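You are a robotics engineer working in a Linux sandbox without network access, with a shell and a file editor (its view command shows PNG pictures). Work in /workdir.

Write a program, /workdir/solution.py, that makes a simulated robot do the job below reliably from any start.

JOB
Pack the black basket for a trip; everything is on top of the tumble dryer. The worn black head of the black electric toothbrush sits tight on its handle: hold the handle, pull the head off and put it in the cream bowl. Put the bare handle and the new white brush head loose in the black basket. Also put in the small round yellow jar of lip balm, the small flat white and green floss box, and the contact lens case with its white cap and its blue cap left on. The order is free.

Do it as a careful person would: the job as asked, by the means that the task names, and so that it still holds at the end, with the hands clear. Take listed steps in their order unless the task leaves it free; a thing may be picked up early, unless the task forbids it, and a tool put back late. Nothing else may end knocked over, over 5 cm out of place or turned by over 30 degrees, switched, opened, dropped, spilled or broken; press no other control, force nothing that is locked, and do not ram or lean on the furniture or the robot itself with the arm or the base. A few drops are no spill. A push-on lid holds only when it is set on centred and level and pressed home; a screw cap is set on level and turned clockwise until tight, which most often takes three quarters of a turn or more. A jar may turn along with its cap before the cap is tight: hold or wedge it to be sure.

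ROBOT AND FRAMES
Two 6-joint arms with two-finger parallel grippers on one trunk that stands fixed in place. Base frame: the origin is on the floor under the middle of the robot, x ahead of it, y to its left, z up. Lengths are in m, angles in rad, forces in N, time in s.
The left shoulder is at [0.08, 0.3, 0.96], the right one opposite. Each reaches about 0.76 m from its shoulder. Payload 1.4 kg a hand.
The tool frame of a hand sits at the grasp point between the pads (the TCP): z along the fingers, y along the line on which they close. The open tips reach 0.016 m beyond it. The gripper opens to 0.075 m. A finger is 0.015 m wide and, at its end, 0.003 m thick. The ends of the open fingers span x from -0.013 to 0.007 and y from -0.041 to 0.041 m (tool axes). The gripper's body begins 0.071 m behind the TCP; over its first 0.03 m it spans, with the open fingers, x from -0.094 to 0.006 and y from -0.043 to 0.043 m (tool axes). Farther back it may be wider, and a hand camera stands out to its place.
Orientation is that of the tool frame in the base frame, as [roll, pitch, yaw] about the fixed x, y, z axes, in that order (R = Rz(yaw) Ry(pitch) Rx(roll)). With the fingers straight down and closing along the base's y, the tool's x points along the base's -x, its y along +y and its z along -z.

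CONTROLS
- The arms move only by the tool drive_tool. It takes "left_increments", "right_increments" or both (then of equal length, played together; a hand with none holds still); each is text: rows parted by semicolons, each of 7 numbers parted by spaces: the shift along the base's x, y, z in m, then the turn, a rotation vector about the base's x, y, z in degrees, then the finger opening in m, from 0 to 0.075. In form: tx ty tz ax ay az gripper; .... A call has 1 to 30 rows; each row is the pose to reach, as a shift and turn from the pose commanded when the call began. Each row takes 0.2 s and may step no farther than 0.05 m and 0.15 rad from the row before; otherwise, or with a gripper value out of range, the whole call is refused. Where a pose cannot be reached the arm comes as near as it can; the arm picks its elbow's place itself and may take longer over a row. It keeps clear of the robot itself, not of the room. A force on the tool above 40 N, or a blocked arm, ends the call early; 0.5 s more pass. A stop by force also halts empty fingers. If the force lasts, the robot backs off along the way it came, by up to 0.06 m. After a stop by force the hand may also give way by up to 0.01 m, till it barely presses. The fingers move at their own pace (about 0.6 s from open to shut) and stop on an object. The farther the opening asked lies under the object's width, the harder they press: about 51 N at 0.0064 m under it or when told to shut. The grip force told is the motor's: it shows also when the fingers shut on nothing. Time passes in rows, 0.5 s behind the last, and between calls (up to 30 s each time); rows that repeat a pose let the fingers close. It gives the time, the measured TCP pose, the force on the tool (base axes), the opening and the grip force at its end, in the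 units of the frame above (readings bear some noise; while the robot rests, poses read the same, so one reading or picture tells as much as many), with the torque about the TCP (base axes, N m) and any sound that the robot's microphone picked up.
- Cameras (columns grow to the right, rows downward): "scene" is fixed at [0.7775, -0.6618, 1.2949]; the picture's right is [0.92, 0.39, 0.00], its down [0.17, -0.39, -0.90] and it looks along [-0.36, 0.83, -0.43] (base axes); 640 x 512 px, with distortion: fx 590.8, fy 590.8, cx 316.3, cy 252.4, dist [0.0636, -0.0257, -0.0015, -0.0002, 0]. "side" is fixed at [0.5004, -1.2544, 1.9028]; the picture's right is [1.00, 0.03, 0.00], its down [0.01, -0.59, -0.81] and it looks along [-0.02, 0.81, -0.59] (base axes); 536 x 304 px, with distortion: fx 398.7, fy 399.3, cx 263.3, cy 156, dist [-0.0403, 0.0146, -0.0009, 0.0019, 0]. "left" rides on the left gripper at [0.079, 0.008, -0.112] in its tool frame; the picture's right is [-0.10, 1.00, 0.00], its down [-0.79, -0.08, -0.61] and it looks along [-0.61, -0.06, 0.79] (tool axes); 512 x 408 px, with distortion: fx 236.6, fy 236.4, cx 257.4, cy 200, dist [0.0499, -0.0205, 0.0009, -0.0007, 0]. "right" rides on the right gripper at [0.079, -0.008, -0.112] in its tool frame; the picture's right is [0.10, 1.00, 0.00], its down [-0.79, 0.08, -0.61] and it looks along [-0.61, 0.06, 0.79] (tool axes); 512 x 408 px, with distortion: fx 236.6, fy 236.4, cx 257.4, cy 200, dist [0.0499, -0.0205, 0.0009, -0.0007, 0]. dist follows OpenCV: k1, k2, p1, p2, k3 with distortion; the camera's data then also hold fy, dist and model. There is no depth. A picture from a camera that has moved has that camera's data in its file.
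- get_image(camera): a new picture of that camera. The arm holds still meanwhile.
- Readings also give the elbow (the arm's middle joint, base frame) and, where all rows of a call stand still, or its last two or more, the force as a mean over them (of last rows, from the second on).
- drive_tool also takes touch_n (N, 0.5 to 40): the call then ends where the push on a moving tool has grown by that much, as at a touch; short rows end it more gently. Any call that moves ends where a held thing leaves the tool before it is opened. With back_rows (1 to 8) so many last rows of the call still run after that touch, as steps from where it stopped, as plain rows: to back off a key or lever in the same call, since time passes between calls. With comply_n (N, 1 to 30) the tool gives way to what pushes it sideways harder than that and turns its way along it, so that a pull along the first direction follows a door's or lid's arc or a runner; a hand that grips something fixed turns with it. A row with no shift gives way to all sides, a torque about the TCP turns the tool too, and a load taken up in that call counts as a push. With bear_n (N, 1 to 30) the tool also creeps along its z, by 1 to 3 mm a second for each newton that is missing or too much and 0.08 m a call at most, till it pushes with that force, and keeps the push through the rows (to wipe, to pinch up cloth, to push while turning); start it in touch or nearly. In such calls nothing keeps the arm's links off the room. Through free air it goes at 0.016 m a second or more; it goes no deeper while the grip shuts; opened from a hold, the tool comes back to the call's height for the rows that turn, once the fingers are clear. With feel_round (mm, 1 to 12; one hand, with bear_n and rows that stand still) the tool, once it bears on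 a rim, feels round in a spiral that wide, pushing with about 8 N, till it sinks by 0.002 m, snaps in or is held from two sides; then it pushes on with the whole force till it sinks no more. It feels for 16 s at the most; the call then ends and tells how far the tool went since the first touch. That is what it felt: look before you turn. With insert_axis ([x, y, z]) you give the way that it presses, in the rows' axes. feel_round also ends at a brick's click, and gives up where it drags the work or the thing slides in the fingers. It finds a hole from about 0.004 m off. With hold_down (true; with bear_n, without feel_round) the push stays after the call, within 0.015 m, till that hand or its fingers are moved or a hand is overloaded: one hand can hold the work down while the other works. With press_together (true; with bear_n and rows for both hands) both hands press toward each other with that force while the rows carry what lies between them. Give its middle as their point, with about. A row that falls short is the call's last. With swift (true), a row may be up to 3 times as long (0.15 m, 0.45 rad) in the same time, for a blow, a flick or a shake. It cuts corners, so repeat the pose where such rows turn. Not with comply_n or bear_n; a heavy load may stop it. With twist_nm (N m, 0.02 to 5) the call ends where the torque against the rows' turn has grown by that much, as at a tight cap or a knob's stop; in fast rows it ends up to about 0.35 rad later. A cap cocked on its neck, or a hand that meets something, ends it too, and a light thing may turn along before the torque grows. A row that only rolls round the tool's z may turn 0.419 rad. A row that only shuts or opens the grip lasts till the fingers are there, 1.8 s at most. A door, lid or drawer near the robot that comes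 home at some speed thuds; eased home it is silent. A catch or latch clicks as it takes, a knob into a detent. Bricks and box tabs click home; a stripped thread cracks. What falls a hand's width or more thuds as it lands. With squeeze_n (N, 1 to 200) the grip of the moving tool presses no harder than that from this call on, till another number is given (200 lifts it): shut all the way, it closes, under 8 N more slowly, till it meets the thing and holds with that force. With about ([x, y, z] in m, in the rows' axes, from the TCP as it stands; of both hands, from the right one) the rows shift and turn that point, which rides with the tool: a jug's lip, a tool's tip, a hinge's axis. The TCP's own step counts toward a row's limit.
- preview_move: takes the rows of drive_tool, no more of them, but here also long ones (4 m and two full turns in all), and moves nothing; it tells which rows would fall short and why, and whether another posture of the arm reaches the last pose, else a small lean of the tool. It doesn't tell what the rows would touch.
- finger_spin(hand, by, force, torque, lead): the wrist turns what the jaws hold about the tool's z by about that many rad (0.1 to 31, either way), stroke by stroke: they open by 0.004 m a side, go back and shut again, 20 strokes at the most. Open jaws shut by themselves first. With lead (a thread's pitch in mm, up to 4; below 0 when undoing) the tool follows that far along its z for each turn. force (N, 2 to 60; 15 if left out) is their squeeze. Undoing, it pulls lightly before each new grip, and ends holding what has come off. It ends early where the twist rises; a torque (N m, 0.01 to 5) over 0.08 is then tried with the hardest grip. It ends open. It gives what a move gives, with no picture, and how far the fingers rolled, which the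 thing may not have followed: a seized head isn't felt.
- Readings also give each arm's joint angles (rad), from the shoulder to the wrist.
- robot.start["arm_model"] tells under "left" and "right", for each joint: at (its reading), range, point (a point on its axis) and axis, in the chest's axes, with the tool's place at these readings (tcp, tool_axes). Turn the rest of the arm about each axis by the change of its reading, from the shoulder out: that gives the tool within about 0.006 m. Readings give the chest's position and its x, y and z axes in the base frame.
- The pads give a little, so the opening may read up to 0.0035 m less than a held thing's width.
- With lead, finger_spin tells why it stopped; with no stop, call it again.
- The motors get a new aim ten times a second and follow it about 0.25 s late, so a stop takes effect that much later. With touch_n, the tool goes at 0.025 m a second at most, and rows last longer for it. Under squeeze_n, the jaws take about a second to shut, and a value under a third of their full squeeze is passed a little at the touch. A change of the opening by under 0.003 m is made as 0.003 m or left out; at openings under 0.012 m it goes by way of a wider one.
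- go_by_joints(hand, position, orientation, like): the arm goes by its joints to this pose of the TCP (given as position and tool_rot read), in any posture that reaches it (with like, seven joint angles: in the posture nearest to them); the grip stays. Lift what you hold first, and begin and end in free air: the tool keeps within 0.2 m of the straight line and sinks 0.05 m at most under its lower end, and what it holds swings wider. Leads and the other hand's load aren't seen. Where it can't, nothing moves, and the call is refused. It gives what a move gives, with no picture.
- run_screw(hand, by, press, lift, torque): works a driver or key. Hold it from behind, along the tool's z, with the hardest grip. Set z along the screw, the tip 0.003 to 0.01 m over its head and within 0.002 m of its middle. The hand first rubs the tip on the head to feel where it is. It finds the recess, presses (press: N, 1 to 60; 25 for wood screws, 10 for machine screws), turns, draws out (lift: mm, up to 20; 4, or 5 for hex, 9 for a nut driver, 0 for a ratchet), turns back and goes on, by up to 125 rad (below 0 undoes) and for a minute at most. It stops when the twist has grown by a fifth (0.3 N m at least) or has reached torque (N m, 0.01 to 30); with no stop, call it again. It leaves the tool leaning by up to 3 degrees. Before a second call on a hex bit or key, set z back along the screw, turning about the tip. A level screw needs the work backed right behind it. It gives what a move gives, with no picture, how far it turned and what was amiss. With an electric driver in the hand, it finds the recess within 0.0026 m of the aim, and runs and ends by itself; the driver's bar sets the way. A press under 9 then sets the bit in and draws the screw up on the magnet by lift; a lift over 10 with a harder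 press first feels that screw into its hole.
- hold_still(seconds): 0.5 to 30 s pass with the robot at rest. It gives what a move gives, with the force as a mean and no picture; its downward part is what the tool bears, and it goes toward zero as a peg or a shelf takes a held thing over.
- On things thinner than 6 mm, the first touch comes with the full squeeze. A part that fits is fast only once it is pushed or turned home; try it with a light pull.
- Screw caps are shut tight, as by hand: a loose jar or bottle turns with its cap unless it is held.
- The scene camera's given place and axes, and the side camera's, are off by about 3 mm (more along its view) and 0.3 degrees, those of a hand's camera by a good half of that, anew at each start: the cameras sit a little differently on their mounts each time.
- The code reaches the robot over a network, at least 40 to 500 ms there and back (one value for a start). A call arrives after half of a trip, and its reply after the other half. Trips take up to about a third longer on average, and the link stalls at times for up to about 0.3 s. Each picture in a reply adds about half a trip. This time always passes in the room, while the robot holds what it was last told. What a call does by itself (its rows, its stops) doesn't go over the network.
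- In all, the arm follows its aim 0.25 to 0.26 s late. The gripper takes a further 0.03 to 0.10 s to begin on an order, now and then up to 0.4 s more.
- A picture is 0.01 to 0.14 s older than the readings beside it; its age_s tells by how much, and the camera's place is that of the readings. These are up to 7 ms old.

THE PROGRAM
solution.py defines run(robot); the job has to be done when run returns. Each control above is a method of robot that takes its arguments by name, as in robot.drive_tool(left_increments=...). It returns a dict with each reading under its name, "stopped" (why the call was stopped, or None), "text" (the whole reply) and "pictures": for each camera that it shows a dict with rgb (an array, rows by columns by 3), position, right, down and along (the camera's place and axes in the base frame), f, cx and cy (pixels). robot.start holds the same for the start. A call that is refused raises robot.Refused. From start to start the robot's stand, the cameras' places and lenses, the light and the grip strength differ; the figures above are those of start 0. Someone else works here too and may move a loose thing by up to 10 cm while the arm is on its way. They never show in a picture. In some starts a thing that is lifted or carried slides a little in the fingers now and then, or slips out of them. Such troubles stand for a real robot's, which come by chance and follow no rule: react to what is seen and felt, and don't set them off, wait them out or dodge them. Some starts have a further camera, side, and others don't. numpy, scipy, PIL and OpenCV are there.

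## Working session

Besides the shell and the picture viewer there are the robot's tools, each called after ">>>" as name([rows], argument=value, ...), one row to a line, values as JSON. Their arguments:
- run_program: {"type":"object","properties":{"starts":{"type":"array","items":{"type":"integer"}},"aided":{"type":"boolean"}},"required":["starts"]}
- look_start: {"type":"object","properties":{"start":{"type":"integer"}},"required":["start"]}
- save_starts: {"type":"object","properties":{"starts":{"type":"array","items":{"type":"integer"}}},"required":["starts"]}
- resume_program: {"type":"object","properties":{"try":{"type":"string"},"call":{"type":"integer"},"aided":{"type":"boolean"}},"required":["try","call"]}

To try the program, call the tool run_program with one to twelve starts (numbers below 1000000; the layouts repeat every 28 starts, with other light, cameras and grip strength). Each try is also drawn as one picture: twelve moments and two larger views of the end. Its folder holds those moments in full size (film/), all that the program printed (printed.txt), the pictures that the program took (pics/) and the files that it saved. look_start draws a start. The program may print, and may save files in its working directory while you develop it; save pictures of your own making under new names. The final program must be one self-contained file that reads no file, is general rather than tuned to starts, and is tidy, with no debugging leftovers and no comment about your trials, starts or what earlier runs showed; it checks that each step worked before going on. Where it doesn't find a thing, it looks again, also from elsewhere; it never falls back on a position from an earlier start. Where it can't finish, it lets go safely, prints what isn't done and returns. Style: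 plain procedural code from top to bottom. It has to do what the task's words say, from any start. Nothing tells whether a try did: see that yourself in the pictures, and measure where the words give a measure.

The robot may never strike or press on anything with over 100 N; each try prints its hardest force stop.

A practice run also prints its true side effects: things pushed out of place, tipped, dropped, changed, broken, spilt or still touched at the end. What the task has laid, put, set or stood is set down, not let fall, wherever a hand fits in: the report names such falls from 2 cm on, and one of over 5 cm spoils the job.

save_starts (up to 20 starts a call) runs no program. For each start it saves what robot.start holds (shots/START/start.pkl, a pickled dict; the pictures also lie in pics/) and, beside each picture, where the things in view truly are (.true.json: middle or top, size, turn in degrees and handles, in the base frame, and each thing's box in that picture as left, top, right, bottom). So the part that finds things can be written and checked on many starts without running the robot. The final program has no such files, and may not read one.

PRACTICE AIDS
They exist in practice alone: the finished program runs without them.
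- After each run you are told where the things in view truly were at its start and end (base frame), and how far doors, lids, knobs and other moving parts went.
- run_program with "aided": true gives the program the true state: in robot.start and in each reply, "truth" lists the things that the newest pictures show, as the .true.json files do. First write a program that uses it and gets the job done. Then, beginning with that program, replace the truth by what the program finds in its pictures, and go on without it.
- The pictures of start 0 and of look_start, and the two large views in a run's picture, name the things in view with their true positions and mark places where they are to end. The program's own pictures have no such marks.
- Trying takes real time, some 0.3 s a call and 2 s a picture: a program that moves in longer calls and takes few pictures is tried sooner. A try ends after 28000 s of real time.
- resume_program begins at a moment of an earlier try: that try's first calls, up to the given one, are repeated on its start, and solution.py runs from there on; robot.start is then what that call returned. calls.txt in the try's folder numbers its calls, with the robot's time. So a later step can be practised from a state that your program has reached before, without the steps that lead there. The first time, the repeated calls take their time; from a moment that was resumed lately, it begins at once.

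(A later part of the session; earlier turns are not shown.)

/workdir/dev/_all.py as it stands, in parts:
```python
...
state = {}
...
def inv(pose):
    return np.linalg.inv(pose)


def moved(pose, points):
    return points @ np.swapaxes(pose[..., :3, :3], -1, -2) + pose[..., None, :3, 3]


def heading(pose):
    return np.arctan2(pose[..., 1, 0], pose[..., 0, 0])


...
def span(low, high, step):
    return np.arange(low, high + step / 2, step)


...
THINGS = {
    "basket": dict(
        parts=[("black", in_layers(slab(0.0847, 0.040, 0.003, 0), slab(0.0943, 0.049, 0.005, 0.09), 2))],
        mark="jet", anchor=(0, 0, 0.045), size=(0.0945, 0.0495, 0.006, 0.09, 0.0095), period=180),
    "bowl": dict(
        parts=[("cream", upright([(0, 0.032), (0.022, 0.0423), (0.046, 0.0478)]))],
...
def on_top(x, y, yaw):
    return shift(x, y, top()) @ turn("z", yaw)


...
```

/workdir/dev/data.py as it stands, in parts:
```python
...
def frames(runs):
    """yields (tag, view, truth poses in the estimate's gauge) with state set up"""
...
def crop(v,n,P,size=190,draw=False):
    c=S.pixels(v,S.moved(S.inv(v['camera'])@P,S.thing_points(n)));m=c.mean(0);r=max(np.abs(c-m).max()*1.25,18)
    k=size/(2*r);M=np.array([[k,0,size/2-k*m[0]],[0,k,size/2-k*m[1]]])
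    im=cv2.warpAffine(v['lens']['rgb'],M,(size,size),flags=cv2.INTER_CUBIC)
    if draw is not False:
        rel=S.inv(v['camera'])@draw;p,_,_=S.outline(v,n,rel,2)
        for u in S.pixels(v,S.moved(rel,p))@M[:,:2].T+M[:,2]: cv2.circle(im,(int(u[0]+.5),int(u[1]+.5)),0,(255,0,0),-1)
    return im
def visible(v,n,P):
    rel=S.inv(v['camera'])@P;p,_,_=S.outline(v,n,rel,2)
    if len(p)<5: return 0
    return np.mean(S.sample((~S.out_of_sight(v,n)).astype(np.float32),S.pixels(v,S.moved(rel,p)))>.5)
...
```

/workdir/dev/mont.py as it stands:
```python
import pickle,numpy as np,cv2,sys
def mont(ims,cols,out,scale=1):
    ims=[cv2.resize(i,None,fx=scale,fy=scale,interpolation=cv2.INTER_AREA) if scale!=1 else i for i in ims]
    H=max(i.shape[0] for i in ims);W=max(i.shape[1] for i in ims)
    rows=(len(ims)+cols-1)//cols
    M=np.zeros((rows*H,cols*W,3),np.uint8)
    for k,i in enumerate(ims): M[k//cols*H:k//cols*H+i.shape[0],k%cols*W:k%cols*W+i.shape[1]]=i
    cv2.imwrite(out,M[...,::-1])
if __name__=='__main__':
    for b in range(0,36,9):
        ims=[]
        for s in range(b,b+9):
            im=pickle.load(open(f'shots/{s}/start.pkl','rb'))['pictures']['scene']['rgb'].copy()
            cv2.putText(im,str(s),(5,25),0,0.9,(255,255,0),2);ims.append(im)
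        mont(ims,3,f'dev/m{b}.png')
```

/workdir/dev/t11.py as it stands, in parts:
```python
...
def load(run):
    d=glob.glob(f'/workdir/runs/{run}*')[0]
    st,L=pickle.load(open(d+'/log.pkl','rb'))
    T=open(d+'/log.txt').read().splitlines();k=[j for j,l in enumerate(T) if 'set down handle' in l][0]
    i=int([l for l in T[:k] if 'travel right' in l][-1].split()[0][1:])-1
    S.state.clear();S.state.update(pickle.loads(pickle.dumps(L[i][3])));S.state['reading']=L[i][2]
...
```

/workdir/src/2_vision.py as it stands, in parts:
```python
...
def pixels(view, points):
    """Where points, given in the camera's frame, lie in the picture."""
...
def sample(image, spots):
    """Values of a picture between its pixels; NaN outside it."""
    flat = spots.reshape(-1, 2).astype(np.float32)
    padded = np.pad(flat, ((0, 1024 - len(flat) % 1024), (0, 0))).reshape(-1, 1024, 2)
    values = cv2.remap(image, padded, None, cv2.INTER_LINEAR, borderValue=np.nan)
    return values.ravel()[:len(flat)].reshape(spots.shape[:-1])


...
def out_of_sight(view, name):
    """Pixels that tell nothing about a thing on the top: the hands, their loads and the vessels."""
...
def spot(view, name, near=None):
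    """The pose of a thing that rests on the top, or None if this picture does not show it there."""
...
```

```bash
cd /workdir; cat src/4_plans.py; cat dev/v2.py; cat dev/pics.py
```

```text
# ---------------------------------------------------------------- planning

def middle_of(name):
    return np.array([THINGS[name].get("middle", 0), 0, THINGS[name]["size"][3] / 2])


def finger_tips(gap):
    return np.array(combinations([-0.008, 0.007], [-gap / 2, gap / 2], [0.016])).T


def open_for(width):
    return min(width + 0.026, FULL_OPEN)


def release_gap(hand):
    return max(finger_gap(hand) + 0.008, 0.018)


def grasp_on(name, option, yaw, pitch, roll, aside=0.0):
    """Tool poses, in a resting thing's frame, that have the finger tips on the top at both sides of it."""
    axes = turn("z", option[1] * DEG + yaw) @ shift(0, aside) @ pointing(0.0, pitch, roll)
    height = -(axes[..., 2, :3] @ finger_tips(open_for(option[3])).T).min(-1)
    middle = middle_of(name)[2]
    return shift(option[0], 0, middle) @ axes @ shift(0, 0, (height - middle) / axes[..., 2, 2])


def hover_over(grasp):
    return grasp @ shift(0, 0, -0.055)


def grasp_merit(hand, grasps, width, things):
    """How well grasps, and the ways to them, suit the arm and keep clear of other things."""
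    poses = np.array([grasps, grasps @ shift(0, 0, -0.028), hover_over(grasps)])
    room = inverse(hand, poses[::2])[1].min(0)
    free = np.zeros(len(grasps))
    usable = room > min(-0.05, np.median(room))
    free[usable] = clearance(poses[:, usable], hand_points(open_for(width)), things).min(0)
    return -(0.1 * shortfall(room, 0.15) + shortfall(room, 0.1) + shortfall(free, 0.02) + 8 * shortfall(free, 0.004))


def grips_for(hand, name):
    """The grips that let this hand go on with the thing."""
    grips = THINGS[name]["grips"]
    if name == "toothbrush":
        return [option for option in grips if option[1] == PULL_GRIPS[hand][1]]
    vessel = state["places"][GOALS[name][0]]
    over = shift(*vessel[:2, 3], top() + 0.05) @ pointing(bearing(hand, vessel), 40 * DEG)
    return grips if inverse(hand, over)[1] > 0 else []


def plan_grasp(hand, name, option):
    """The merit and the tool's pose, in the thing's frame, of the best grasp with one of its grips."""
    _, _, leeway, width, best_pitch = option

    def merit(yaw, pitch, roll, aside):
        grasps = state["places"][name] @ grasp_on(name, option, yaw, pitch, roll, aside)
        return (grasp_merit(hand, grasps, width, obstacles(name)) - 0.3 * width
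                - 0.05 * (pitch - best_pitch * DEG) ** 2 - 0.06 * np.abs(roll) - 2 * np.abs(aside))

    values, value = best_of(merit, [-leeway * DEG, -30 * DEG, -15 * DEG, -0.008],
                            [leeway * DEG, 40 * DEG, 15 * DEG, 0.008], 90, 7)
    return value, grasp_on(name, option, *values)


def best_grasp(name, options):
    """Of pairs of a hand and a grip, the best one's merit, grasp, width and hand."""
    plans = [(*plan_grasp(hand, name, option), option[3], hand) for hand, option in options]
    return max(plans, key=lambda plan: plan[0], default=(-np.inf, None, None, None))


def way_into(hand, vessel, poses, lean, back):
    """The poses from over a vessel's rim down to these; the hand leans out more, and stands back, at the top."""
    rim = top() + THINGS[vessel]["size"][3]
    points = np.concatenate([finger_tips(finger_gap(hand)), load_points(hand)])
    rise = shortfall(lowest(leaned_out(hand, poses, lean), points) + top(), rim + 0.018)
    way = bearing(hand, poses)
    return np.array([shift(-share * back * np.cos(way), -share * back * np.sin(way), share * rise)
                     @ leaned_out(hand, poses, share * lean) for share in (1, 0.7, 0.45, 0.2, 0)])


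def contents(vessel):
    return {name: pose for name, pose in state["packed"].items() if GOALS[name][0] == vessel}


def settled(name, pose):
    """Where a thing let go at this pose in its vessel comes to lie: on the floor or on what is there."""
    x, y, _ = moved(pose, middle_of(name)[None])[0]
    poses = shift(x, y, span(FLOOR, 0.05, 0.002)) @ turn("z", heading(pose))
    free = clearance(poses, np.concatenate([thing_points(name), [middle_of(name)]]), contents(GOALS[name][0]))
    return poses[np.argmax(free > -0.004)]


def plan_placing(hand, vessel):
    """The poses, in the vessel's frame, of the way that sets the hand's load down best in it."""
    name, pose_in_hand = state["held"][hand]
    place = state["places"][vessel]
    length, width, _, _, taper = THINGS[vessel]["size"]
    load, fingers = load_points(hand), hand_points(release_gap(hand))
    centre = moved(pose_in_hand, middle_of(name)[None])[0]
    packed = {other: place @ pose for other, pose in contents(vessel).items()}
    aim = np.array(GOALS[name][1:])
    # A brush head is too long for the bowl's floor and comes to lie higher, and the light bowl needs more room.
    bed, margin = (0.025, 0.014) if vessel == "bowl" else (FLOOR, 0.008)

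    def ways(x, y, height, yaw, pitch, roll, lean, back):
        axes = pointing(bearing(hand, place) + yaw, pitch, roll) @ shift(*-centre)
        poses = shift(*(place @ shift(x, y, 0))[..., :3, 3].T) @ axes
        poses = shift(0, 0, FLOOR + height - lowest(poses, load)) @ poses
        return way_into(hand, vessel, poses, lean, back)

    def merit(*values):
        poses = ways(*values)
        room = inverse(hand, poses[::2])[1].min(0)
        rest = poses[-1] @ pose_in_hand
        fall = moved(poses[-1], centre[None])[:, 0, 2] - top() - bed - middle_of(name)[2]
        tilt = np.arccos(np.clip(rest[:, 2, 2], -1, 1)) if name in COLOURED else np.abs(np.arcsin(rest[:, 2, 0]))
        cost = (fall + 2 * shortfall(0.014, fall) + 0.02 * tilt + 0.3 * shortfall(0.45, tilt)
                + 0.04 * shortfall(room, 0.15) + shortfall(room, 0.03)
                + 0.4 * np.linalg.norm(np.transpose(values[:2]) - aim, axis=1)
                + 0.03 * shortfall(1.15, np.abs(values[3])) + 0.005 * values[6]
                + 8 * shortfall(distance_to(vessel, place, moved(poses[-1], load), "inside").min(1), 0.002)
                + 8 * shortfall(clearance(poses[-1], fingers[::6], {vessel: place}, "hollow"), 0.002))
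        hopeful = cost < np.percentile(cost, 40)
        poses = poses[:, hopeful]
        free = np.minimum(clearance(poses, fingers, obstacles(), "hollow"),
                          clearance(poses, load, obstacles(), "hollow") + 0.003).min(0)
        free = np.minimum(free, lowest(poses[-1], fingers) - FLOOR + 0.008)
        loose = clearance(poses[-2:], np.concatenate([load, fingers]), packed).min(0)
        cost[hopeful] += (3 * shortfall(free, margin) + 8 * shortfall(free, 0.004)
                          + shortfall(loose, 0.004) + 4 * shortfall(loose, 0))
        return np.where(hopeful, -cost, -1 - cost)

    reach = np.array([length, width]) - taper - WALL - THINGS[name]["size"][1]
    low = np.r_[-reach, 0.002, np.array([-115, -10, -35, 0]) * DEG, 0]
    high = np.r_[reach, 0.036, np.array([115, 45, 35, 25]) * DEG, 0.035]
    values = best_of(merit, low, high, 750, 10)[0]
    log("plan", name, hand, values[:3], (values[3:7] / DEG).round(), values[7])  #D
    return inv(place) @ ways(*values[:, None])[:, 0]


def room_to_roll(name, places, things):
    """The merit of places on the top: a thing there has room at both its sides and is far from the edges."""
    lane = np.array([places @ shift(0, aside) for aside in (-0.07, -0.035, 0, 0.035, 0.07)])
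    cramp = shortfall(clearance(lane, thing_points(name), things), FAR)
    return -2 * cramp[2] - cramp.mean(0) - shortfall(over_top(moved(lane, thing_points(name))), 0.015).max(-1).mean(0)


def plan_rest(hand):
    """A free place on the top where the hand can lay its load down, without lifting it over something."""
    name, pose = state["held"][hand]
    now = tool_pose(hand) @ pose

    def merit(x, y, spin):
        places = on_top(x, y, heading(now) + spin)
        halfway = on_top((x + now[0, 3]) / 2, (y + now[1, 3]) / 2, heading(now) + spin / 2)
        return (grasp_merit(hand, places @ inv(pose), finger_gap(hand), obstacles())
                + room_to_roll(name, places, obstacles())
                - shortfall(clearance(halfway, thing_points(name), obstacles()), 0.01)
                - 0.15 * np.hypot(x - now[0, 3], y - now[1, 3]) - 0.002 * np.abs(spin))

    near, far = state["known top"]
    x, y, spin = best_of(merit, np.r_[near, -np.pi], np.r_[far, np.pi])[0]
    return on_top(x, y, heading(now) + spin)


def rolled(angle):
    """Turns the toothbrush's frame about its long axis."""
    return shift(0, 0, HANDLE_AXIS) @ turn("x", angle) @ shift(0, 0, -HANDLE_AXIS)


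def plan_handover(giver):
    """Where to hold the toothbrush up, and the other hand's grasp in its frame, a third of a turn round it."""
    taker = other_hand(giver)
    along, way, _, _, pitch = grips_for(taker, "toothbrush")[0]
    from_above = shift(along, 0, HANDLE_AXIS) @ pointing(way * DEG, pitch * DEG)
    grasps = {giver: inv(state["held"][giver][1]), taker: rolled((way / 90 - 1) * 115 * DEG) @ from_above}

    def place(x, y, height, yaw, roll):
        return shift(0, 0, height) @ on_top(x, y, yaw) @ rolled(roll)

    def merit(*values):
        places = place(*values)
        cost = 0.2 * values[2] + 0.3 * shortfall(drop_margin("toothbrush", places[:, :3, 3]), 0.04)
        bodies = [(places, thing_points("toothbrush"))]
        for hand, grasp in grasps.items():
            poses = np.array([places @ grasp, places @ hover_over(grasp)])
            room = inverse(hand, poses)[1].min(0)
            cost += 0.1 * shortfall(room, 0.25) + shortfall(room, 0.05)
            bodies += [(pose, hand_points(FULL_OPEN)) for pose in poses]
        hopeful = cost < np.percentile(cost, 25)
        for poses, points in bodies:
            sunk = shift(0, 0, -0.015) @ poses[hopeful]
            cost[hopeful] += 3 * shortfall(np.minimum(clearance(sunk, points, obstacles()), lowest(sunk, points)), FAR)
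        return np.where(hopeful, -cost, -1 - cost)

    near, far = state["known top"]
    values = best_of(merit, np.r_[near, 0.05, np.array([-150, -130]) * DEG],
                     np.r_[far, 0.22, np.array([0, 130]) * DEG], 900, 10)[0]
    log("handover plan", values[:3], (values[3:] / DEG).round())  #D
    return place(*values), grasps[taker]


def plan_pull(carrier):
    """Where to lay the toothbrush, each hand's grasp in its frame and each hand's signed share of the pull."""
    things = obstacles()
    near, far = state["known top"]
    bodies = {"left": moved(shift(HEAD_ON_HANDLE), thing_points("worn head")), "right": thing_points("handle")}

    def plan(x, y, yaw, share, left_pitch, right_pitch, roll):
        grasps = {"left": grasp_on("toothbrush", PULL_GRIPS["left"], 0.0, left_pitch, 0.0),
                  "right": grasp_on("toothbrush", PULL_GRIPS["right"], 0.0, right_pitch, roll)}
        return on_top(x, y, yaw), grasps, {"left": -share, "right": 1 - share}

    def merit(*values):
        places, grasps, shares = plan(*values)
        free = clearance(places, thing_points("toothbrush"), things)
        cost = (shortfall(free, 0.025) + 8 * shortfall(free, 0.01) + 0.06 * np.abs(values[6])
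                + 0.5 * shortfall(over_top(places[:, :3, 3]), 0.04)
                + 0.5 * shortfall(0.3, np.linalg.norm(places[:, :2, 3] - things["bowl"][:2, 3], axis=1)))
        strokes = {hand: np.array([places @ shift(part * PULL * shares[hand], 0, 0.015) for part in (0, 0.3, 0.6, 1)])
                   for hand in HANDS}
        for hand, pitch in zip(HANDS, values[4:6]):
            inside = over_top(moved(strokes[hand], bodies[hand]).mean(-2))
            cost += (0.05 * (pitch - PULL_GRIPS[hand][4] * DEG) ** 2 + 0.5 * shortfall(inside, 0.01).mean(0)
                     + 0.2 * shortfall(inverse(hand, strokes[hand] @ grasps[hand])[1].min(0), 0.15))
        hopeful = cost < np.percentile(cost, 25)
        for hand in HANDS:
            grasp, stroke, width = grasps[hand][hopeful], strokes[hand][:, hopeful], PULL_GRIPS[hand][3]
            free = np.minimum(clearance(stroke @ grasp, hand_points(width), things),
                              clearance(stroke, bodies[hand], things)).min(0)
            cost[hopeful] += (shortfall(free, 0.025) + 8 * shortfall(free, 0.018)
                              - grasp_merit(hand, places[hopeful] @ grasp, width + 0.015, things))
        spacing = apart(inv(grasps["left"][hopeful]) @ grasps["right"][hopeful], hand_points(0.04), hand_points(0.03))
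        cost[hopeful] += (shortfall(spacing, 0.03) + 8 * shortfall(spacing, 0.015)
                          - grasp_merit(carrier, places[hopeful] @ inv(state["held"][carrier][1]), 0.027, things))
        return np.where(hopeful, -cost, -1 - cost)

    values = best_of(merit, np.r_[near - 0.01, -0.75 * np.pi, 0, np.array([15, 10, -10]) * DEG],
                     np.r_[far, 0, 1, np.array([40, 40, 10]) * DEG], 1500, 10)[0]
    log("pull plan", values[:2], (values[[2, 4, 5, 6]] / DEG).round(), values[3])  #D
    return plan(*values)


from lib import *
S.log=lambda *a:0
np.set_printoptions(suppress=True,linewidth=160,precision=2)
ims=[]
for arg in sys.argv[1:]:
    run,i,name=arg.split(':');i=int(i)
    st,L=pickle.load(open(glob.glob(f'/workdir/runs/{run}*/log.pkl')[0],'rb'))
    S.begin(types.SimpleNamespace(start=st));n,k,o,sn=L[i-1];S.state.update(sn);h=k['camera']
    v=S.make_view(h,o['pictures'][h]);S.state['trace']=[];ok=S.sight_basket(v)
    if ok: v['seen'].append('basket')
    known=S.state['places'].get(name);poses=[]
    if name!='basket':
        S.state['trace']=[];E=S.spot(v,name,known) if known is not None else None
        if E is None: E=S.spot(v,name)
        tr=sorted(S.state['trace'],key=lambda t:-t[-1])[:2];poses=[(name,S.on_top(*t[1])) for t in tr[:1]]
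        print(arg,'found' if E is not None else 'MISS','share %.2f'%(S.in_sight(v,name,known) if known is not None else -1),*[t[1:] for t in tr])
    else: print(arg,ok,S.state['trace']);poses=[(name,known)]
    im=show(v,poses,1.0);hid=S.out_of_sight(v,name);im[hid&~cv2.erode(hid.astype(np.uint8),np.ones((3,3))).astype(bool)]=(0,255,255)
    ims.append(im)
mont(ims,3,'/workdir/dev/v.png')
from lib import *
run=sys.argv[1];cols=3;scale=float(sys.argv[2])
st,L=pickle.load(open(glob.glob(f'/workdir/runs/{run}*/log.pkl')[0],'rb'))
ims=[]
for i in (map(int,sys.argv[3:]) if len(sys.argv)>3 else [i+1 for i,l in enumerate(L) if l[0]=='get_image']):
    n,k,o,sn=L[i-1];im=(255*(o['pictures'][k['camera']]['rgb']/255.)**.65).astype(np.uint8)
    cv2.putText(im,f"{i}{k['camera'][0]}",(5,395),0,0.9,(255,255,0),2);ims.append(im)
mont(ims,int(3/scale+.01),'/workdir/dev/v.png',scale)
```

```bash
cd /workdir/dev; python v2.py "024_start52:3:new head" "024_start52:96:new head" "024_start52:12:new head" "024_start52:14:new head" "024_start52:10:new head" "024_start52:170:new head"; cat lib.py
```

```text
024_start52:3:new head found share -1.00 (array([ 0.44,  0.11, -0.03]), array([0.91]), array([1.]), array([0.05, 0.02, 0.  ]), np.float64(0.9455215790393677)) (array([0.45, 0.11, 0.1 ]), array([0.84]), array([1.]), array([0.07, 0.01, 0.  ]), np.float64(0.8811165392398834))
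024_start52:96:new head found share -1.00 (array([ 0.44,  0.12, -0.01]), array([0.88]), array([1.]), array([0.04, 0.01, 0.  ]), np.float64(0.9048561247799433)) (array([0.45, 0.12, 0.12]), array([0.84]), array([1.]), array([ 0.07, -0.02,  0.  ]), np.float64(0.8716560751199722))
024_start52:12:new head found share 0.00 (array([ 0.57, -0.23,  2.92]), array([0.97]), array([1.]), array([0.27, 0.2 , 0.  ]), np.float64(1.2057693137062921)) (array([ 0.63, -0.26,  5.59]), array([0.51]), array([1.]), array([0.17, 0.2 , 0.  ]), np.float64(0.6965614375544757))
024_start52:14:new head found share 0.00 (array([ 0.58, -0.23,  2.93]), array([0.97]), array([1.]), array([0.16, 0.2 , 0.  ]), np.float64(1.1478897369113463)) (array([ 0.57, -0.23,  2.92]), array([0.77]), array([1.]), array([0.03, 0.2 , 0.  ]), np.float64(0.8819072759399812))
024_start52:10:new head MISS share 0.00 (array([0.44, 0.12, 0.01]), array([0.79]), array([1.]), array([-0.04,  0.19,  0.  ]), np.float64(0.867161936007249))
024_start52:170:new head found share -1.00 (array([ 0.58, -0.22,  2.97]), array([1.]), array([1.]), array([0.25, 0.2 , 0.  ]), np.float64(1.2232321500778198)) (array([ 0.57, -0.22,  2.96]), array([0.84]), array([0.89]), array([0. , 0.2, 0. ]), np.float64(0.9102612568530756))
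import glob,types,pickle,numpy as np,cv2,sys,time
src=''.join(open(f).read() for f in sorted(glob.glob('/workdir/src/[0-9]_*.py')))
open('/workdir/dev/_all.py','w').write(src)
sys.path.insert(0,'/workdir/dev')
import _all as S
from mont import mont
def truth_poses(truth):
    t={x['name']:x for x in truth};o={}
    def put(n,k,dy):
        if k in t and 'centre' in t[k]: o[n]=(t[k]['centre'][0],t[k]['centre'][1],np.radians(t[k]['yaw']+dy),t[k]['centre'][2])
    put('basket','black brush basket',0);put('bowl','lather bowl',0);put('mug','tooth mug',0);put('lip balm','lip balm jar',0);put('floss','sealed floss box',90);put('toothbrush','electric toothbrush',90);put('new head','new brush head',180);put('worn head','worn brush head',90)
    if 'white lens case cap' in t and 'blue lens case cap' in t:
        a,b=np.array(t['white lens case cap']['centre']),np.array(t['blue lens case cap']['centre']);o['lens case']=(*(a+b)[:2]/2,np.arctan2(*(b-a)[1::-1]),(a+b)[2]/2)
    return o
def show(view,poses,k=1.5,g=.7,col=(255,0,0)):
    im=cv2.resize((255*(view['lens']['rgb']/255.)**g).astype(np.uint8),None,fx=k,fy=k,interpolation=cv2.INTER_CUBIC)
    for n,T in poses:
        rel=S.inv(view['camera'])@T;p,_,_=S.outline(view,n,rel,3)
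        for u in (S.pixels(view,S.moved(rel,p))+.5)*k: cv2.circle(im,(int(u[0]),int(u[1])),1,col,-1)
    return im
```

View /workdir/dev/v.png

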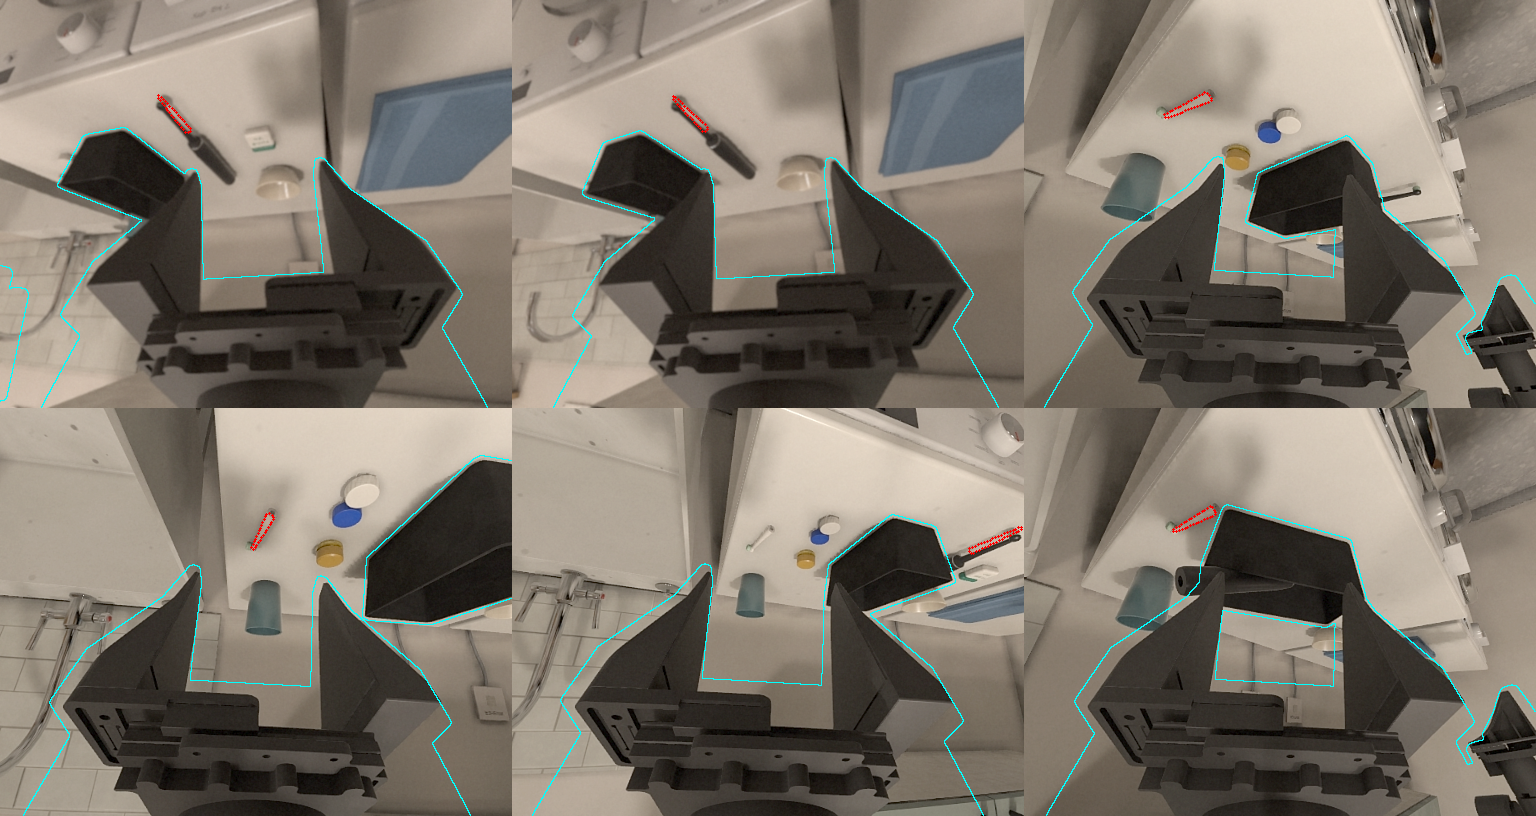

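```bash
cd /workdir/dev; cat tr.py; cat t5.py | head -50; ls ../runs/*/log.pkl | wc -l; ls ../runs/*/log.pkl | awk -F/ '{print $3}' | tr '\n' ' '; du -sh ../runs; ls ../shots | wc -l
```

```text
from lib import *
run,a,b,keys=sys.argv[1],int(sys.argv[2]),int(sys.argv[3]),sys.argv[4].split(',')
st,L=pickle.load(open(glob.glob(f'/workdir/runs/{run}*/log.pkl')[0],'rb'))
for i in range(a,min(b,len(L))+1):
    n,k,o,sn=L[i-1]
    if n=='get_image':
        print(i,k['camera'][0],sn['reading']['time'],*[f"{t['name'][:14]} {t['centre']} y{t['yaw']} t{t['tilt']};" for t in o['truth'] if any(x in t['name'] for x in keys) and 'centre' in t])
from data import *
import collections
names=sys.argv[1].split(',') if sys.argv[1]!='all' else ['mug','bowl','lip balm','floss','lens case','toothbrush','new head']
stat=collections.defaultdict(list);bad=[]
for tag,v,P,ok in frames(sys.argv[2:]):
    v['seen']=['basket'];keep=dict(S.state['places'])
    for n in ['mug','bowl','lip balm','floss','lens case','toothbrush','new head']:
        if n in S.state['packed'] or n in [a for a,_ in S.state['held'].values()] or (n=='toothbrush' and n not in S.state.get('resting',[n])): continue
        if n not in names:
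            if n in P and visible(v,n,P[n])>.6: S.state['places'][n]=P[n];v['seen'].append(n)
            continue
        S.state['trace']=[];t0=time.time();E=S.spot(v,n);dt=time.time()-t0
        vis=visible(v,n,P[n]) if n in P else 0
        if E is not None: S.state['places'][n]=E;v['seen'].append(n)
        dist=np.linalg.norm(P[n][:3,3]-v['camera'][:3,3]) if n in P else 9
        if E is None:
            if vis>.75 and dist<.42:
                tr=max(S.state['trace'],key=lambda t:t[-1]) if S.state['trace'] else None
                stat[n].append(('miss',));print(tag,n,'MISS vis %.2f d %.2f'%(vis,dist),*([np.round(x,2) for x in tr[2:]] if tr else []));bad.append((tag,v,n,P[n],S.on_top(*tr[1]) if tr else False))
            continue
        tr=min(S.state['trace'],key=lambda t:np.abs(S.on_top(*t[1])-E).max())
        if n not in P:
            if n!='mug': stat[n].append(('false',));print(tag,n,'FALSE',E[:2,3].round(3),*[np.round(x,2) for x in tr[2:]]);bad.append((tag,v,n,E,E))
            continue
        D=S.inv(P[n])@E;e=np.r_[D[:2,3]*1e3,S.heading(D)/S.DEG*(S.THINGS[n]['period']>0)]
        if np.abs(e/[14,14,12]).max()>1 and dist<.42 or np.abs(e/[40,40,25]).max()>1: stat[n].append(('wrong',));print(tag,n,'WRONG',e.round(0),'vis %.2f d %.2f'%(vis,dist),*[np.round(x,2) for x in tr[2:]]);bad.append((tag,v,n,E,E))
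        else: stat[n].append(('ok',e,dt,dist))
    S.state['places']=keep
for n,l in stat.items():
    e=np.array([x[1] for x in l if x[0]=='ok' and x[3]<.3]);print(n,dict(collections.Counter(x[0] for x in l)),*(('mean',e.mean(0).round(1),'sd',e.std(0).round(1)) if len(e) else ()),'t %.2f'%np.mean([x[2] for x in l if x[0]=='ok']))
ims=[]
for tag,v,n,P,E in bad[:24]:
    im=crop(v,n,P,draw=E);cv2.putText(im,tag+n[:4],(2,12),0,.4,(0,0,255),1);ims.append(im)
if ims: mont(ims,8,'/workdir/dev/v.png')
65
003_start0 003_start2 004_start1 004_start3 004_start5 004_start6 005_start1 006_start1 007_start1 008_start0 009_start1 009_start2 009_start3 009_start4 010_start7 010_start8 010_start9 011_start10 011_start11 011_start12 011_start9 012_start13 012_start14 012_start15 012_start16 012_start17 012_start18 013_start19 013_start21 014_start19 014_start20 014_start21 015_start22 015_start23 015_start24 016_start22 017_start22 018_start25 018_start26 018_start28 019_start29 019_start30 019_start31 020_start27 020_start32 020_start33 020_start34 020_start35 021_start36 021_start37 021_start38 022_start29 022_start30 022_start31 022_start32 022_start38 022_start39 024_start46 024_start47 024_start48 024_start49 024_start50 024_start51 024_start52 024_start53 3.5G	../runs
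40
```

```bash
cd /workdir/dev; cat build.py; cat harness.py 2>/dev/null | head -120; ls
```

```text
import glob,sys
files=sorted(glob.glob('/workdir/src/[0-9]_*.py'))
src=''.join(open(f).read() for f in files)
mode=sys.argv[1] if len(sys.argv)>1 else 'dev'
if mode=='final':
    src=''.join(l for l in src.splitlines(True) if not l.rstrip().endswith('#D')).rstrip()+'\n'
else:
    if mode!='dev': src+=open(mode).read()
    src+=open('/workdir/dev/harness.py').read()
compile(src,'solution.py','exec')
open('/workdir/solution.py','w').write(src)
print(len(src.splitlines()),'lines')


# ---- development harness
import pickle as _pk, time as _tm, traceback as _tb
_LOG = []
_OUT = []
def _fmt(v):
    if isinstance(v, (float, np.floating)): return f"{v:.4g}" if abs(v) > 1 else f"{v:.4f}"
    if isinstance(v, np.ndarray):
        if v.shape == (4, 4):
            R = v[:3, :3]
            return f"<{v[0,3]:.3f},{v[1,3]:.3f},{v[2,3]:.3f}|{np.degrees(np.arctan2(-R[0,1],R[1,1])):.0f},{np.degrees(np.arctan2(-R[2,0],-R[2,2])):.0f},{np.degrees(np.arcsin(R[2,1])):.0f}>" if R[2,2] < 0.3 else f"({v[0,3]:.3f},{v[1,3]:.3f},{v[2,3]:.3f}|{np.degrees(heading(v)):.0f},t{np.degrees(np.arccos(min(R[2,2],1))):.0f})"
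        return np.array2string(v.round(4), separator=',', suppress_small=True, max_line_width=300).replace(' ', '')
    return str(v)
def log(*a):
    _OUT.append(f"[{len(_LOG)} t{state['reading'].get('time',0):.0f}] " + " ".join(map(_fmt, a)))
class _Wrap:
    def __init__(s, r): s.r = r; s.start = r.start; s.Refused = r.Refused; s.truth = r.start.get('truth')
    def __getattr__(s, n):
        f = getattr(s.r, n)
        def g(**k):
            o = f(**k)
            snap = {key: _pk.loads(_pk.dumps(state[key])) for key in state if key not in ('robot', 'trace', 'views')}
            _LOG.append((n, k, o, snap))
            if o.get('stopped'): log('STOP', o['stopped'][11:75])
            if 'heard' in o['text']: log('HEARD', [l for l in o['text'].splitlines() if 'heard' in l][0])
            if 'out of reach' in o['text'] or 'fell short' in o['text']: log('SHORT', [l for l in o['text'].splitlines() if 'out of reach' in l or 'fell short' in l][0][:120])
            if 'truth' in o: s.truth = o['truth']
            return o
        return g
def truth(name):
    return next((t for t in state['robot'].truth or [] if t['name'] == name and 'centre' in t), None)
_run = run
def run(robot):
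    t0 = _tm.process_time()
    try:
        _run(_Wrap(robot))
    except Exception:
        print(_tb.format_exc()[-900:]); _OUT.append(_tb.format_exc())
    _OUT.append(f"cpu {_tm.process_time()-t0:.0f}")
    open('log.txt', 'w').write("\n".join(_OUT) + "\n")
    _pk.dump((robot.start, _LOG), open('log.pkl', 'wb'))
_NAMES = {'basket': ('black brush basket', 0), 'bowl': ('lather bowl', 0), 'mug': ('tooth mug', 0), 'lip balm': ('lip balm jar', 0), 'floss': ('sealed floss box', 90), 'toothbrush': ('electric toothbrush', 90), 'handle': ('electric toothbrush', 90), 'new head': ('new brush head', 180), 'worn head': ('worn brush head', 90), 'lens case': ('contact lens case', 0)}
def errors(view):
    o = ''
    for n in view['seen']:
        t = truth(_NAMES[n][0]); P = state['places'][n]
        o += f" |{n[:5]}"
        if t: o += f" {(P[0,3]-t['centre'][0])*1e3:.0f},{(P[1,3]-t['centre'][1])*1e3:.0f}" + (f",{(np.degrees(heading(P))-t['yaw']-_NAMES[n][1]+180)%360-180:.0f}" if THINGS[n]['period'] else '')
    for h, (n, g) in state['held'].items():
        t = truth(_NAMES[n][0]); P = tool_pose(h) @ g @ shift(0, 0, middle_of(n)[2])
        if t: o += f" ||held {n[:5]} {(P[0,3]-t['centre'][0])*1e3:.0f},{(P[1,3]-t['centre'][1])*1e3:.0f},{(P[2,3]-t['centre'][2])*1e3:.0f} y{(np.degrees(heading(P))-t['yaw']-_NAMES[n][1]+180)%360-180:.0f} t{np.degrees(np.arccos(min(P[2,2],1))):.0f}/{t['tilt']} foot{t['foot_top_z'][0]}"
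    return o

def peek(hand):
    state['robot'].get_image(camera=hand)
    log('peek', hand, errors(dict(seen=[n for n in state['places'] if n in ('basket', 'bowl')])))
D.pkl
D2.pkl
_all.py
build.py
calls.py
data.py
drops.py
drops2.py
ed.py
ev.sh
expA.py
fit.py
fitall.py
geo.py
harness.py
kin.py
lib.py
m0.png
m18.png
m27.png
m9.png
mont.py
only_brush.py
pics.py
pp.py
shape.py
shape2.py
src_air_version
src_table_version
src_v4
src_v5
t1.py
t10.py
t11.py
t12.py
t13.py
t2.py
t3.py
t4.py
t5.py
t6.py
t7.py
t8.py
t9.py
tab.py
tr.py
v.png
v1.png
v1.py
v2.png
v2.py
```

```bash
cd /workdir/dev; cat data.py; df -h /workdir | tail -1
```

```text
from lib import *
S.log=lambda *a:0
def frames(runs):
    """yields (tag, view, truth poses in the estimate's gauge) with state set up"""
    for run in runs:
      for f in sorted(glob.glob(f'/workdir/runs/{run}*/log.pkl')):
        st,L=pickle.load(open(f,'rb'));tag=f.split('/')[-2].replace('_start','s')
        if 'truth' not in st: continue
        S.begin(types.SimpleNamespace(start=st));T={};old=len(L[0])==3
        for i,l in enumerate(L):
            if old:
                if i not in (2,3,4,5,6,7,8,9,10,11,12,13): continue
                h,o,r=l;S.state['reading']=r
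            else:
                n,k,o,sn=l
                if n!='get_image' or k['camera'] not in S.HANDS: continue
                h=k['camera'];S.state.update(sn)
                if i>130 and run=='009': break
            v=S.make_view(h,o['pictures'][h]);ok=S.sight_basket(v)
            if 'basket' not in S.state['places']: continue
            now=truth_poses(o['truth'])
            for t in o['truth']:
                if t['name']=='contact lens case' and 'lens case' not in now: now['lens case']=(*t['centre'][:2],np.radians(t['yaw']),t['centre'][2])
            T.update(now)
            if 'basket' not in T: continue
            G=S.state['places']['basket']@S.inv(S.on_top(*T['basket'][:3]))
            held=[n for n,_ in S.state['held'].values()]
            if 'worn head' in held or 'handle' in held or 'worn head' in S.state['packed']: held.append('toothbrush')
            P={n:G@S.on_top(*t[:3]) for n,t in now.items() if n not in held and n not in S.state['packed'] and n not in('worn head',)}
            if 'new head' in P: P['new head']=P['new head']@S.turn('z',-13*S.DEG)
            yield f"{tag}:{i+1}{h[0]}",v,P,ok
def crop(v,n,P,size=190,draw=False):
    c=S.pixels(v,S.moved(S.inv(v['camera'])@P,S.thing_points(n)));m=c.mean(0);r=max(np.abs(c-m).max()*1.25,18)
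    k=size/(2*r);M=np.array([[k,0,size/2-k*m[0]],[0,k,size/2-k*m[1]]])
    im=cv2.warpAffine(v['lens']['rgb'],M,(size,size),flags=cv2.INTER_CUBIC)
    if draw is not False:
        rel=S.inv(v['camera'])@draw;p,_,_=S.outline(v,n,rel,2)
        for u in S.pixels(v,S.moved(rel,p))@M[:,:2].T+M[:,2]: cv2.circle(im,(int(u[0]+.5),int(u[1]+.5)),0,(255,0,0),-1)
    return im
def visible(v,n,P):
    rel=S.inv(v['camera'])@P;p,_,_=S.outline(v,n,rel,2)
    if len(p)<5: return 0
    return np.mean(S.sample((~S.out_of_sight(v,n)).astype(np.float32),S.pixels(v,S.moved(rel,p)))>.5)
if __name__=='__main__':
    n=sys.argv[1];ims=[]
    for tag,v,P,ok in frames(sys.argv[2:]):
        if n in P and visible(v,n,P[n])>.6:
            im=crop(v,n,P[n],draw=P[n]);cv2.putText(im,tag,(2,12),0,.4,(0,0,255),1);ims.append(im)
    print(len(ims));mont(ims[:32],8,'/workdir/dev/v.png')
/dev/vda        252G  5.1G   77G   7% /
```

```bash
cd /workdir/dev; cat > t14.py <<'EOF'
from data import *
out=[]
names=['mug','bowl','lip balm','floss','lens case','toothbrush','new head']
for tag,v,P,ok in frames(sys.argv[2:]):
    if S.state['held'] : continue
    v['seen']=['basket']
    for n in names:
        S.state['trace']=[];E=S.spot(v,n)
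        hid=S.out_of_sight(v,n)
        vis=visible(v,n,P[n]) if n in P else 0
        dist=np.linalg.norm(P[n][:3,3]-v['camera'][:3,3]) if n in P else 9
        cands=[]
        for _,pl,q,vs,sg,sc in S.state['trace']:
            T=S.on_top(*pl);good=False
            if n in P:
                D=S.inv(P[n])@T;e=np.r_[D[:2,3]*1e3,S.heading(D)/S.DEG*(S.THINGS[n]['period']>0)];good=np.abs(e/[30,30,25]).max()<1
            least=np.array(S.THINGS[n].get('least',.65))
            c=dict(place=pl,q=q,vis=vs,signs=sg,score=sc,good=good,chosen=E is not None and np.allclose(T,E))
            if (q>=least-.1).all() and sg.min()>-.1 and vs.min()>.55:
                if n=='new head':
                    xs,ys=np.meshgrid(S.span(-.06,.06,.002),S.span(-.03,.03,.002));pts=np.c_[xs.ravel(),ys.ravel(),np.full(xs.size,S.HEAD_AXIS)]
                    u=S.pixels(v,S.moved(S.inv(v['camera'])@T,pts))
                    c['light']=S.sample(np.where(hid,np.nan,v['light']).astype(np.float32),u).reshape(xs.shape)
                    c['mint']=S.sample(np.where(hid,np.nan,v['marks']['mint']).astype(np.float32),u).reshape(xs.shape)
                if c['chosen'] and not good or n=='new head': c['im']=crop(v,n,T,120,draw=T)
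            cands.append(c)
        out.append(dict(tag=tag,name=n,inP=n in P,vis=vis,dist=dist,cands=cands,resting=n in S.state['resting']))
pickle.dump(out,open(sys.argv[1],'wb'))
EOF
(time python t14.py /tmp/a.pkl 024 020 018 019 015) 2>&1 | tail -4 &
(time python t14.py /tmp/b.pkl 022 021 012 011 014 010) 2>&1 | tail -4; wait
```

```text
real	9m33.668s
user	9m27.551s
sys	0m0.640s
Still running in the background as job /tmp/bash_jobs.1000/00d83d9e6994 (pid 7236).
```

```bash
cd /workdir/dev; sleep 45; cat > t15.py <<'EOF'
from lib import *
import collections
np.set_printoptions(suppress=True,linewidth=160,precision=2)
D=sum([pickle.load(open(f,'rb')) for f in sys.argv[1:]],[])
st=collections.defaultdict(collections.Counter);ims=[]
for d in D:
    ch=[c for c in d['cands'] if c['chosen']][:1]
    if ch and ch[0]['good']: st[d['name']]['ok']+=1
    elif ch:
        c=ch[0]
        if d['name']=='mug' and not d['inP']: continue
        st[d['name']]['false']+=1;print(d['tag'],d['name'],'inP',d['inP'],'resting',d['resting'],c['place'],c['q'],c['vis'],c['signs'],'%.2f'%c['score'])
        if 'im' in c: im=c['im'].copy();cv2.putText(im,d['tag'],(1,10),0,.35,(0,0,255),1);cv2.putText(im,d['name'],(1,115),0,.35,(0,0,255),1);ims.append(im)
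    elif d['vis']>.8 and d['dist']<.38: st[d['name']]['miss']+=1
for n in st: print(n,dict(st[n]))
mont(ims[:72],12,'/workdir/dev/v.png')
EOF
ls -la /tmp/*.pkl; python t15.py /tmp/a.pkl /tmp/b.pkl | tail -70
```

```text
-rw-r--r-- 1 agent agent 35773353 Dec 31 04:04 /tmp/a.pkl
-rw-r--r-- 1 agent agent 33261102 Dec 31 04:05 /tmp/b.pkl
015s23:7l new head inP True resting True [0.46 0.25 3.19] [0.69] [0.77] [0.45 0.2  0.  ] 0.94
015s23:229r new head inP False resting False [ 0.3  -0.03  5.25] [0.68] [1.] [0.45 0.1  0.  ] 0.93
015s23:232l new head inP False resting False [ 0.32 -0.01  1.64] [0.71] [1.] [0.06 0.16 0.  ] 0.82
015s24:145r new head inP True resting True [ 0.58 -0.22  2.81] [1.] [1.] [0.12 0.2  0.  ] 1.16
015s24:147r new head inP True resting True [ 0.58 -0.22  2.85] [0.94] [1.] [0.12 0.2  0.  ] 1.10
015s24:184l toothbrush inP True resting True [0.44 0.06 6.09] [0.98 1.  ] [0.59 1.  ] [0.85 0.  ] 1.13
015s24:184l new head inP False resting False [0.3 0.1 1.6] [0.69] [0.79] [0.11 0.08 0.  ] 0.74
015s24:186l toothbrush inP True resting True [ 0.44  0.05 -0.19] [0.79 0.8 ] [0.75 0.89] [0.8 0. ] 0.95
015s24:212r new head inP False resting False [ 0.38 -0.06  4.77] [0.77] [1.] [0.  0.2 0. ] 0.88
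015s24:220l new head inP False resting False [ 0.41 -0.1   5.23] [0.77] [0.76] [0.2  0.17 0.  ] 0.90
022s29:7l new head inP True resting True [0.49 0.31 4.67] [0.7] [1.] [0.11 0.15 0.  ] 0.83
022s29:17l new head inP True resting True [0.53 0.33 1.23] [0.68] [1.] [0.07 0.19 0.  ] 0.81
022s30:7l new head inP True resting True [0.46 0.25 3.16] [0.69] [0.76] [0.45 0.2  0.  ] 0.94
022s30:146r new head inP False resting False [0.41 0.4  0.36] [0.77] [0.76] [0.3 0.2 0. ] 0.97
022s32:113r new head inP False resting False [ 0.4   0.22 -0.01] [0.84] [1.] [0.16 0.09 0.  ] 0.97
022s38:14r lens case inP True resting True [ 0.48 -0.03  3.96] [0.81 0.52] [1. 1.] [0] 0.67
022s38:143r bowl inP True resting True [0.63 0.36 0.  ] [1.] [0.79] [0.35 0.  ] 1.11
022s38:188r bowl inP True resting True [ 0.65  0.36 -0.  ] [0.91] [1.] [0.35 0.  ] 1.08
022s38:246r bowl inP True resting True [ 0.45 -0.19  0.  ] [0.6] [0.94] [0.03 0.  ] 0.60
022s39:5l floss inP True resting True [0.51 0.27 3.14] [0.78 0.24] [1. 1.] [0. 0.] 0.51
022s39:145r new head inP False resting False [0.43 0.4  0.34] [0.9] [0.72] [0.32 0.2  0.  ] 1.09
021s36:5l floss inP True resting True [0.52 0.27 3.16] [0.81 0.27] [1. 1.] [0. 0.] 0.54
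021s36:5l new head inP True resting True [0.48 0.25 4.76] [0.7] [1.] [0.17 0.15 0.  ] 0.86
021s36:7l new head inP True resting True [0.46 0.25 3.17] [0.71] [0.76] [0.48 0.2  0.  ] 0.96
021s36:161l bowl inP True resting True [0.42 0.37 0.  ] [0.62] [0.57] [0.07 0.  ] 0.58
021s36:192r bowl inP True resting True [0.64 0.29 0.  ] [0.9] [0.8] [0.29 0.  ] 0.99
021s36:231l new head inP False resting False [0.38 0.26 4.75] [0.69] [0.94] [0.03 0.03 0.  ] 0.70
021s37:145r new head inP False resting False [0.48 0.36 5.05] [0.86] [1.] [0.26 0.2  0.  ] 1.09
021s37:148l new head inP False resting False [0.41 0.31 3.18] [0.76] [1.] [0.04 0.2  0.  ] 0.88
021s37:212l lens case inP False resting False [0.27 0.1  1.06] [0.89 0.73] [0.97 0.75] [0] 0.78
021s38:144r bowl inP True resting True [ 0.68  0.42 -0.  ] [0.95] [0.86] [0.35 0.  ] 1.08
021s38:200r bowl inP True resting True [ 0.41 -0.19  0.  ] [0.62] [1.] [0.04 0.  ] 0.64
021s38:208l new head inP False resting False [0.51 0.4  6.04] [0.71] [0.79] [0.26 0.15 0.  ] 0.87
012s14:90r new head inP True resting True [ 0.54 -0.18  2.91] [0.98] [1.] [0.16 0.2  0.  ] 1.16
012s14:138l new head inP False resting False [ 0.3  -0.01  1.54] [0.84] [0.9] [0.03 0.2  0.  ] 0.93
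012s15:193r bowl inP True resting True [0.72 0.27 0.  ] [0.82] [0.57] [0.02 0.  ] 0.72
012s17:3l new head inP True resting True [0.49 0.26 4.8 ] [0.69] [1.] [0.14 0.1  0.  ] 0.80
012s17:5l floss inP True resting True [0.51 0.27 3.17] [0.81 0.45] [1. 1.] [0. 0.] 0.63
012s17:7l new head inP True resting True [0.46 0.25 3.23] [0.76] [0.79] [0.51 0.2  0.  ] 1.01
012s17:206l bowl inP True resting True [ 0.52  0.27 -0.  ] [0.74] [1.] [0.11 0.  ] 0.80
011s10:17l new head inP True resting True [0.47 0.3  3.16] [0.68] [1.] [0.01 0.2  0.  ] 0.79
011s10:134l bowl inP True resting True [ 0.48 -0.36  0.  ] [0.83] [0.71] [0.12 0.  ] 0.81
011s10:134l new head inP False resting False [ 0.35 -0.01  5.34] [0.71] [1.] [0.18 0.04 0.  ] 0.82
011s11:5l new head inP True resting True [0.48 0.28 1.64] [0.69] [0.57] [0.13 0.14 0.  ] 0.73
011s11:7l new head inP True resting True [0.46 0.25 3.19] [0.72] [0.82] [0.46 0.2  0.  ] 0.98
011s11:228l new head inP False resting False [0.61 0.25 1.53] [0.77] [1.] [0.01 0.15 0.  ] 0.85
011s12:19l new head inP True resting True [0.48 0.13 3.54] [0.76] [1.] [0.36 0.14 0.  ] 1.00
011s12:24l new head inP True resting True [0.49 0.14 3.35] [0.85] [0.86] [0.26 0.06 0.  ] 0.98
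011s9:44r lens case inP True resting True [ 0.53 -0.15  3.05] [0.7 0.5] [1. 1.] [0] 0.60
011s9:49r lens case inP True resting True [ 0.52 -0.17  1.82] [0.82 0.5 ] [1. 1.] [0] 0.66
014s19:147l new head inP False resting False [ 0.3  -0.02  4.72] [0.88] [1.] [0.24 0.16 0.  ] 1.08
014s19:152l new head inP False resting False [ 0.3  -0.04  4.77] [0.72] [1.] [0.19 0.2  0.  ] 0.91
014s20:141r new head inP False resting False [ 0.32 -0.03  5.16] [0.75] [1.] [0.24 0.19 0.  ] 0.97
014s20:146r new head inP False resting False [ 0.31 -0.01  5.13] [0.94] [1.] [0.21 0.16 0.  ] 1.12
014s20:149l new head inP False resting False [ 0.31 -0.02  1.61] [0.93] [0.82] [0.07 0.18 0.  ] 1.01
014s20:154l new head inP False resting False [ 0.33 -0.09  5.01] [0.71] [0.7] [0.27 0.04 0.  ] 0.81
014s21:144r new head inP False resting False [ 0.34 -0.03  4.99] [0.94] [1.] [0.08 0.2  0.  ] 1.08
014s21:152l new head inP False resting False [ 0.34 -0.11  4.76] [0.97] [1.] [0.06 0.18 0.  ] 1.09
010s7:148l new head inP False resting False [ 0.31 -0.01  4.77] [0.69] [1.] [0.08 0.15 0.  ] 0.81
010s7:164l new head inP False resting False [ 0.31 -0.03  4.75] [0.83] [1.] [0.01 0.19 0.  ] 0.92
010s7:169l new head inP False resting False [ 0.31 -0.01  4.78] [0.7] [1.] [0.04 0.13 0.  ] 0.78
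010s8:5l new head inP True resting True [0.48 0.28 1.63] [0.7] [0.59] [0.18 0.15 0.  ] 0.78
010s8:143l new head inP False resting False [0.34 0.04 0.36] [0.7] [1.] [0.18 0.2  0.  ] 0.90
bowl {'ok': 447, 'false': 49, 'miss': 9}
floss {'ok': 208, 'false': 4, 'miss': 1}
toothbrush {'ok': 229, 'miss': 84, 'false': 11}
mug {'ok': 291, 'miss': 1, 'false': 16}
lip balm {'ok': 209}
lens case {'ok': 268, 'miss': 9, 'false': 6}
new head {'ok': 264, 'false': 84, 'miss': 13}
```

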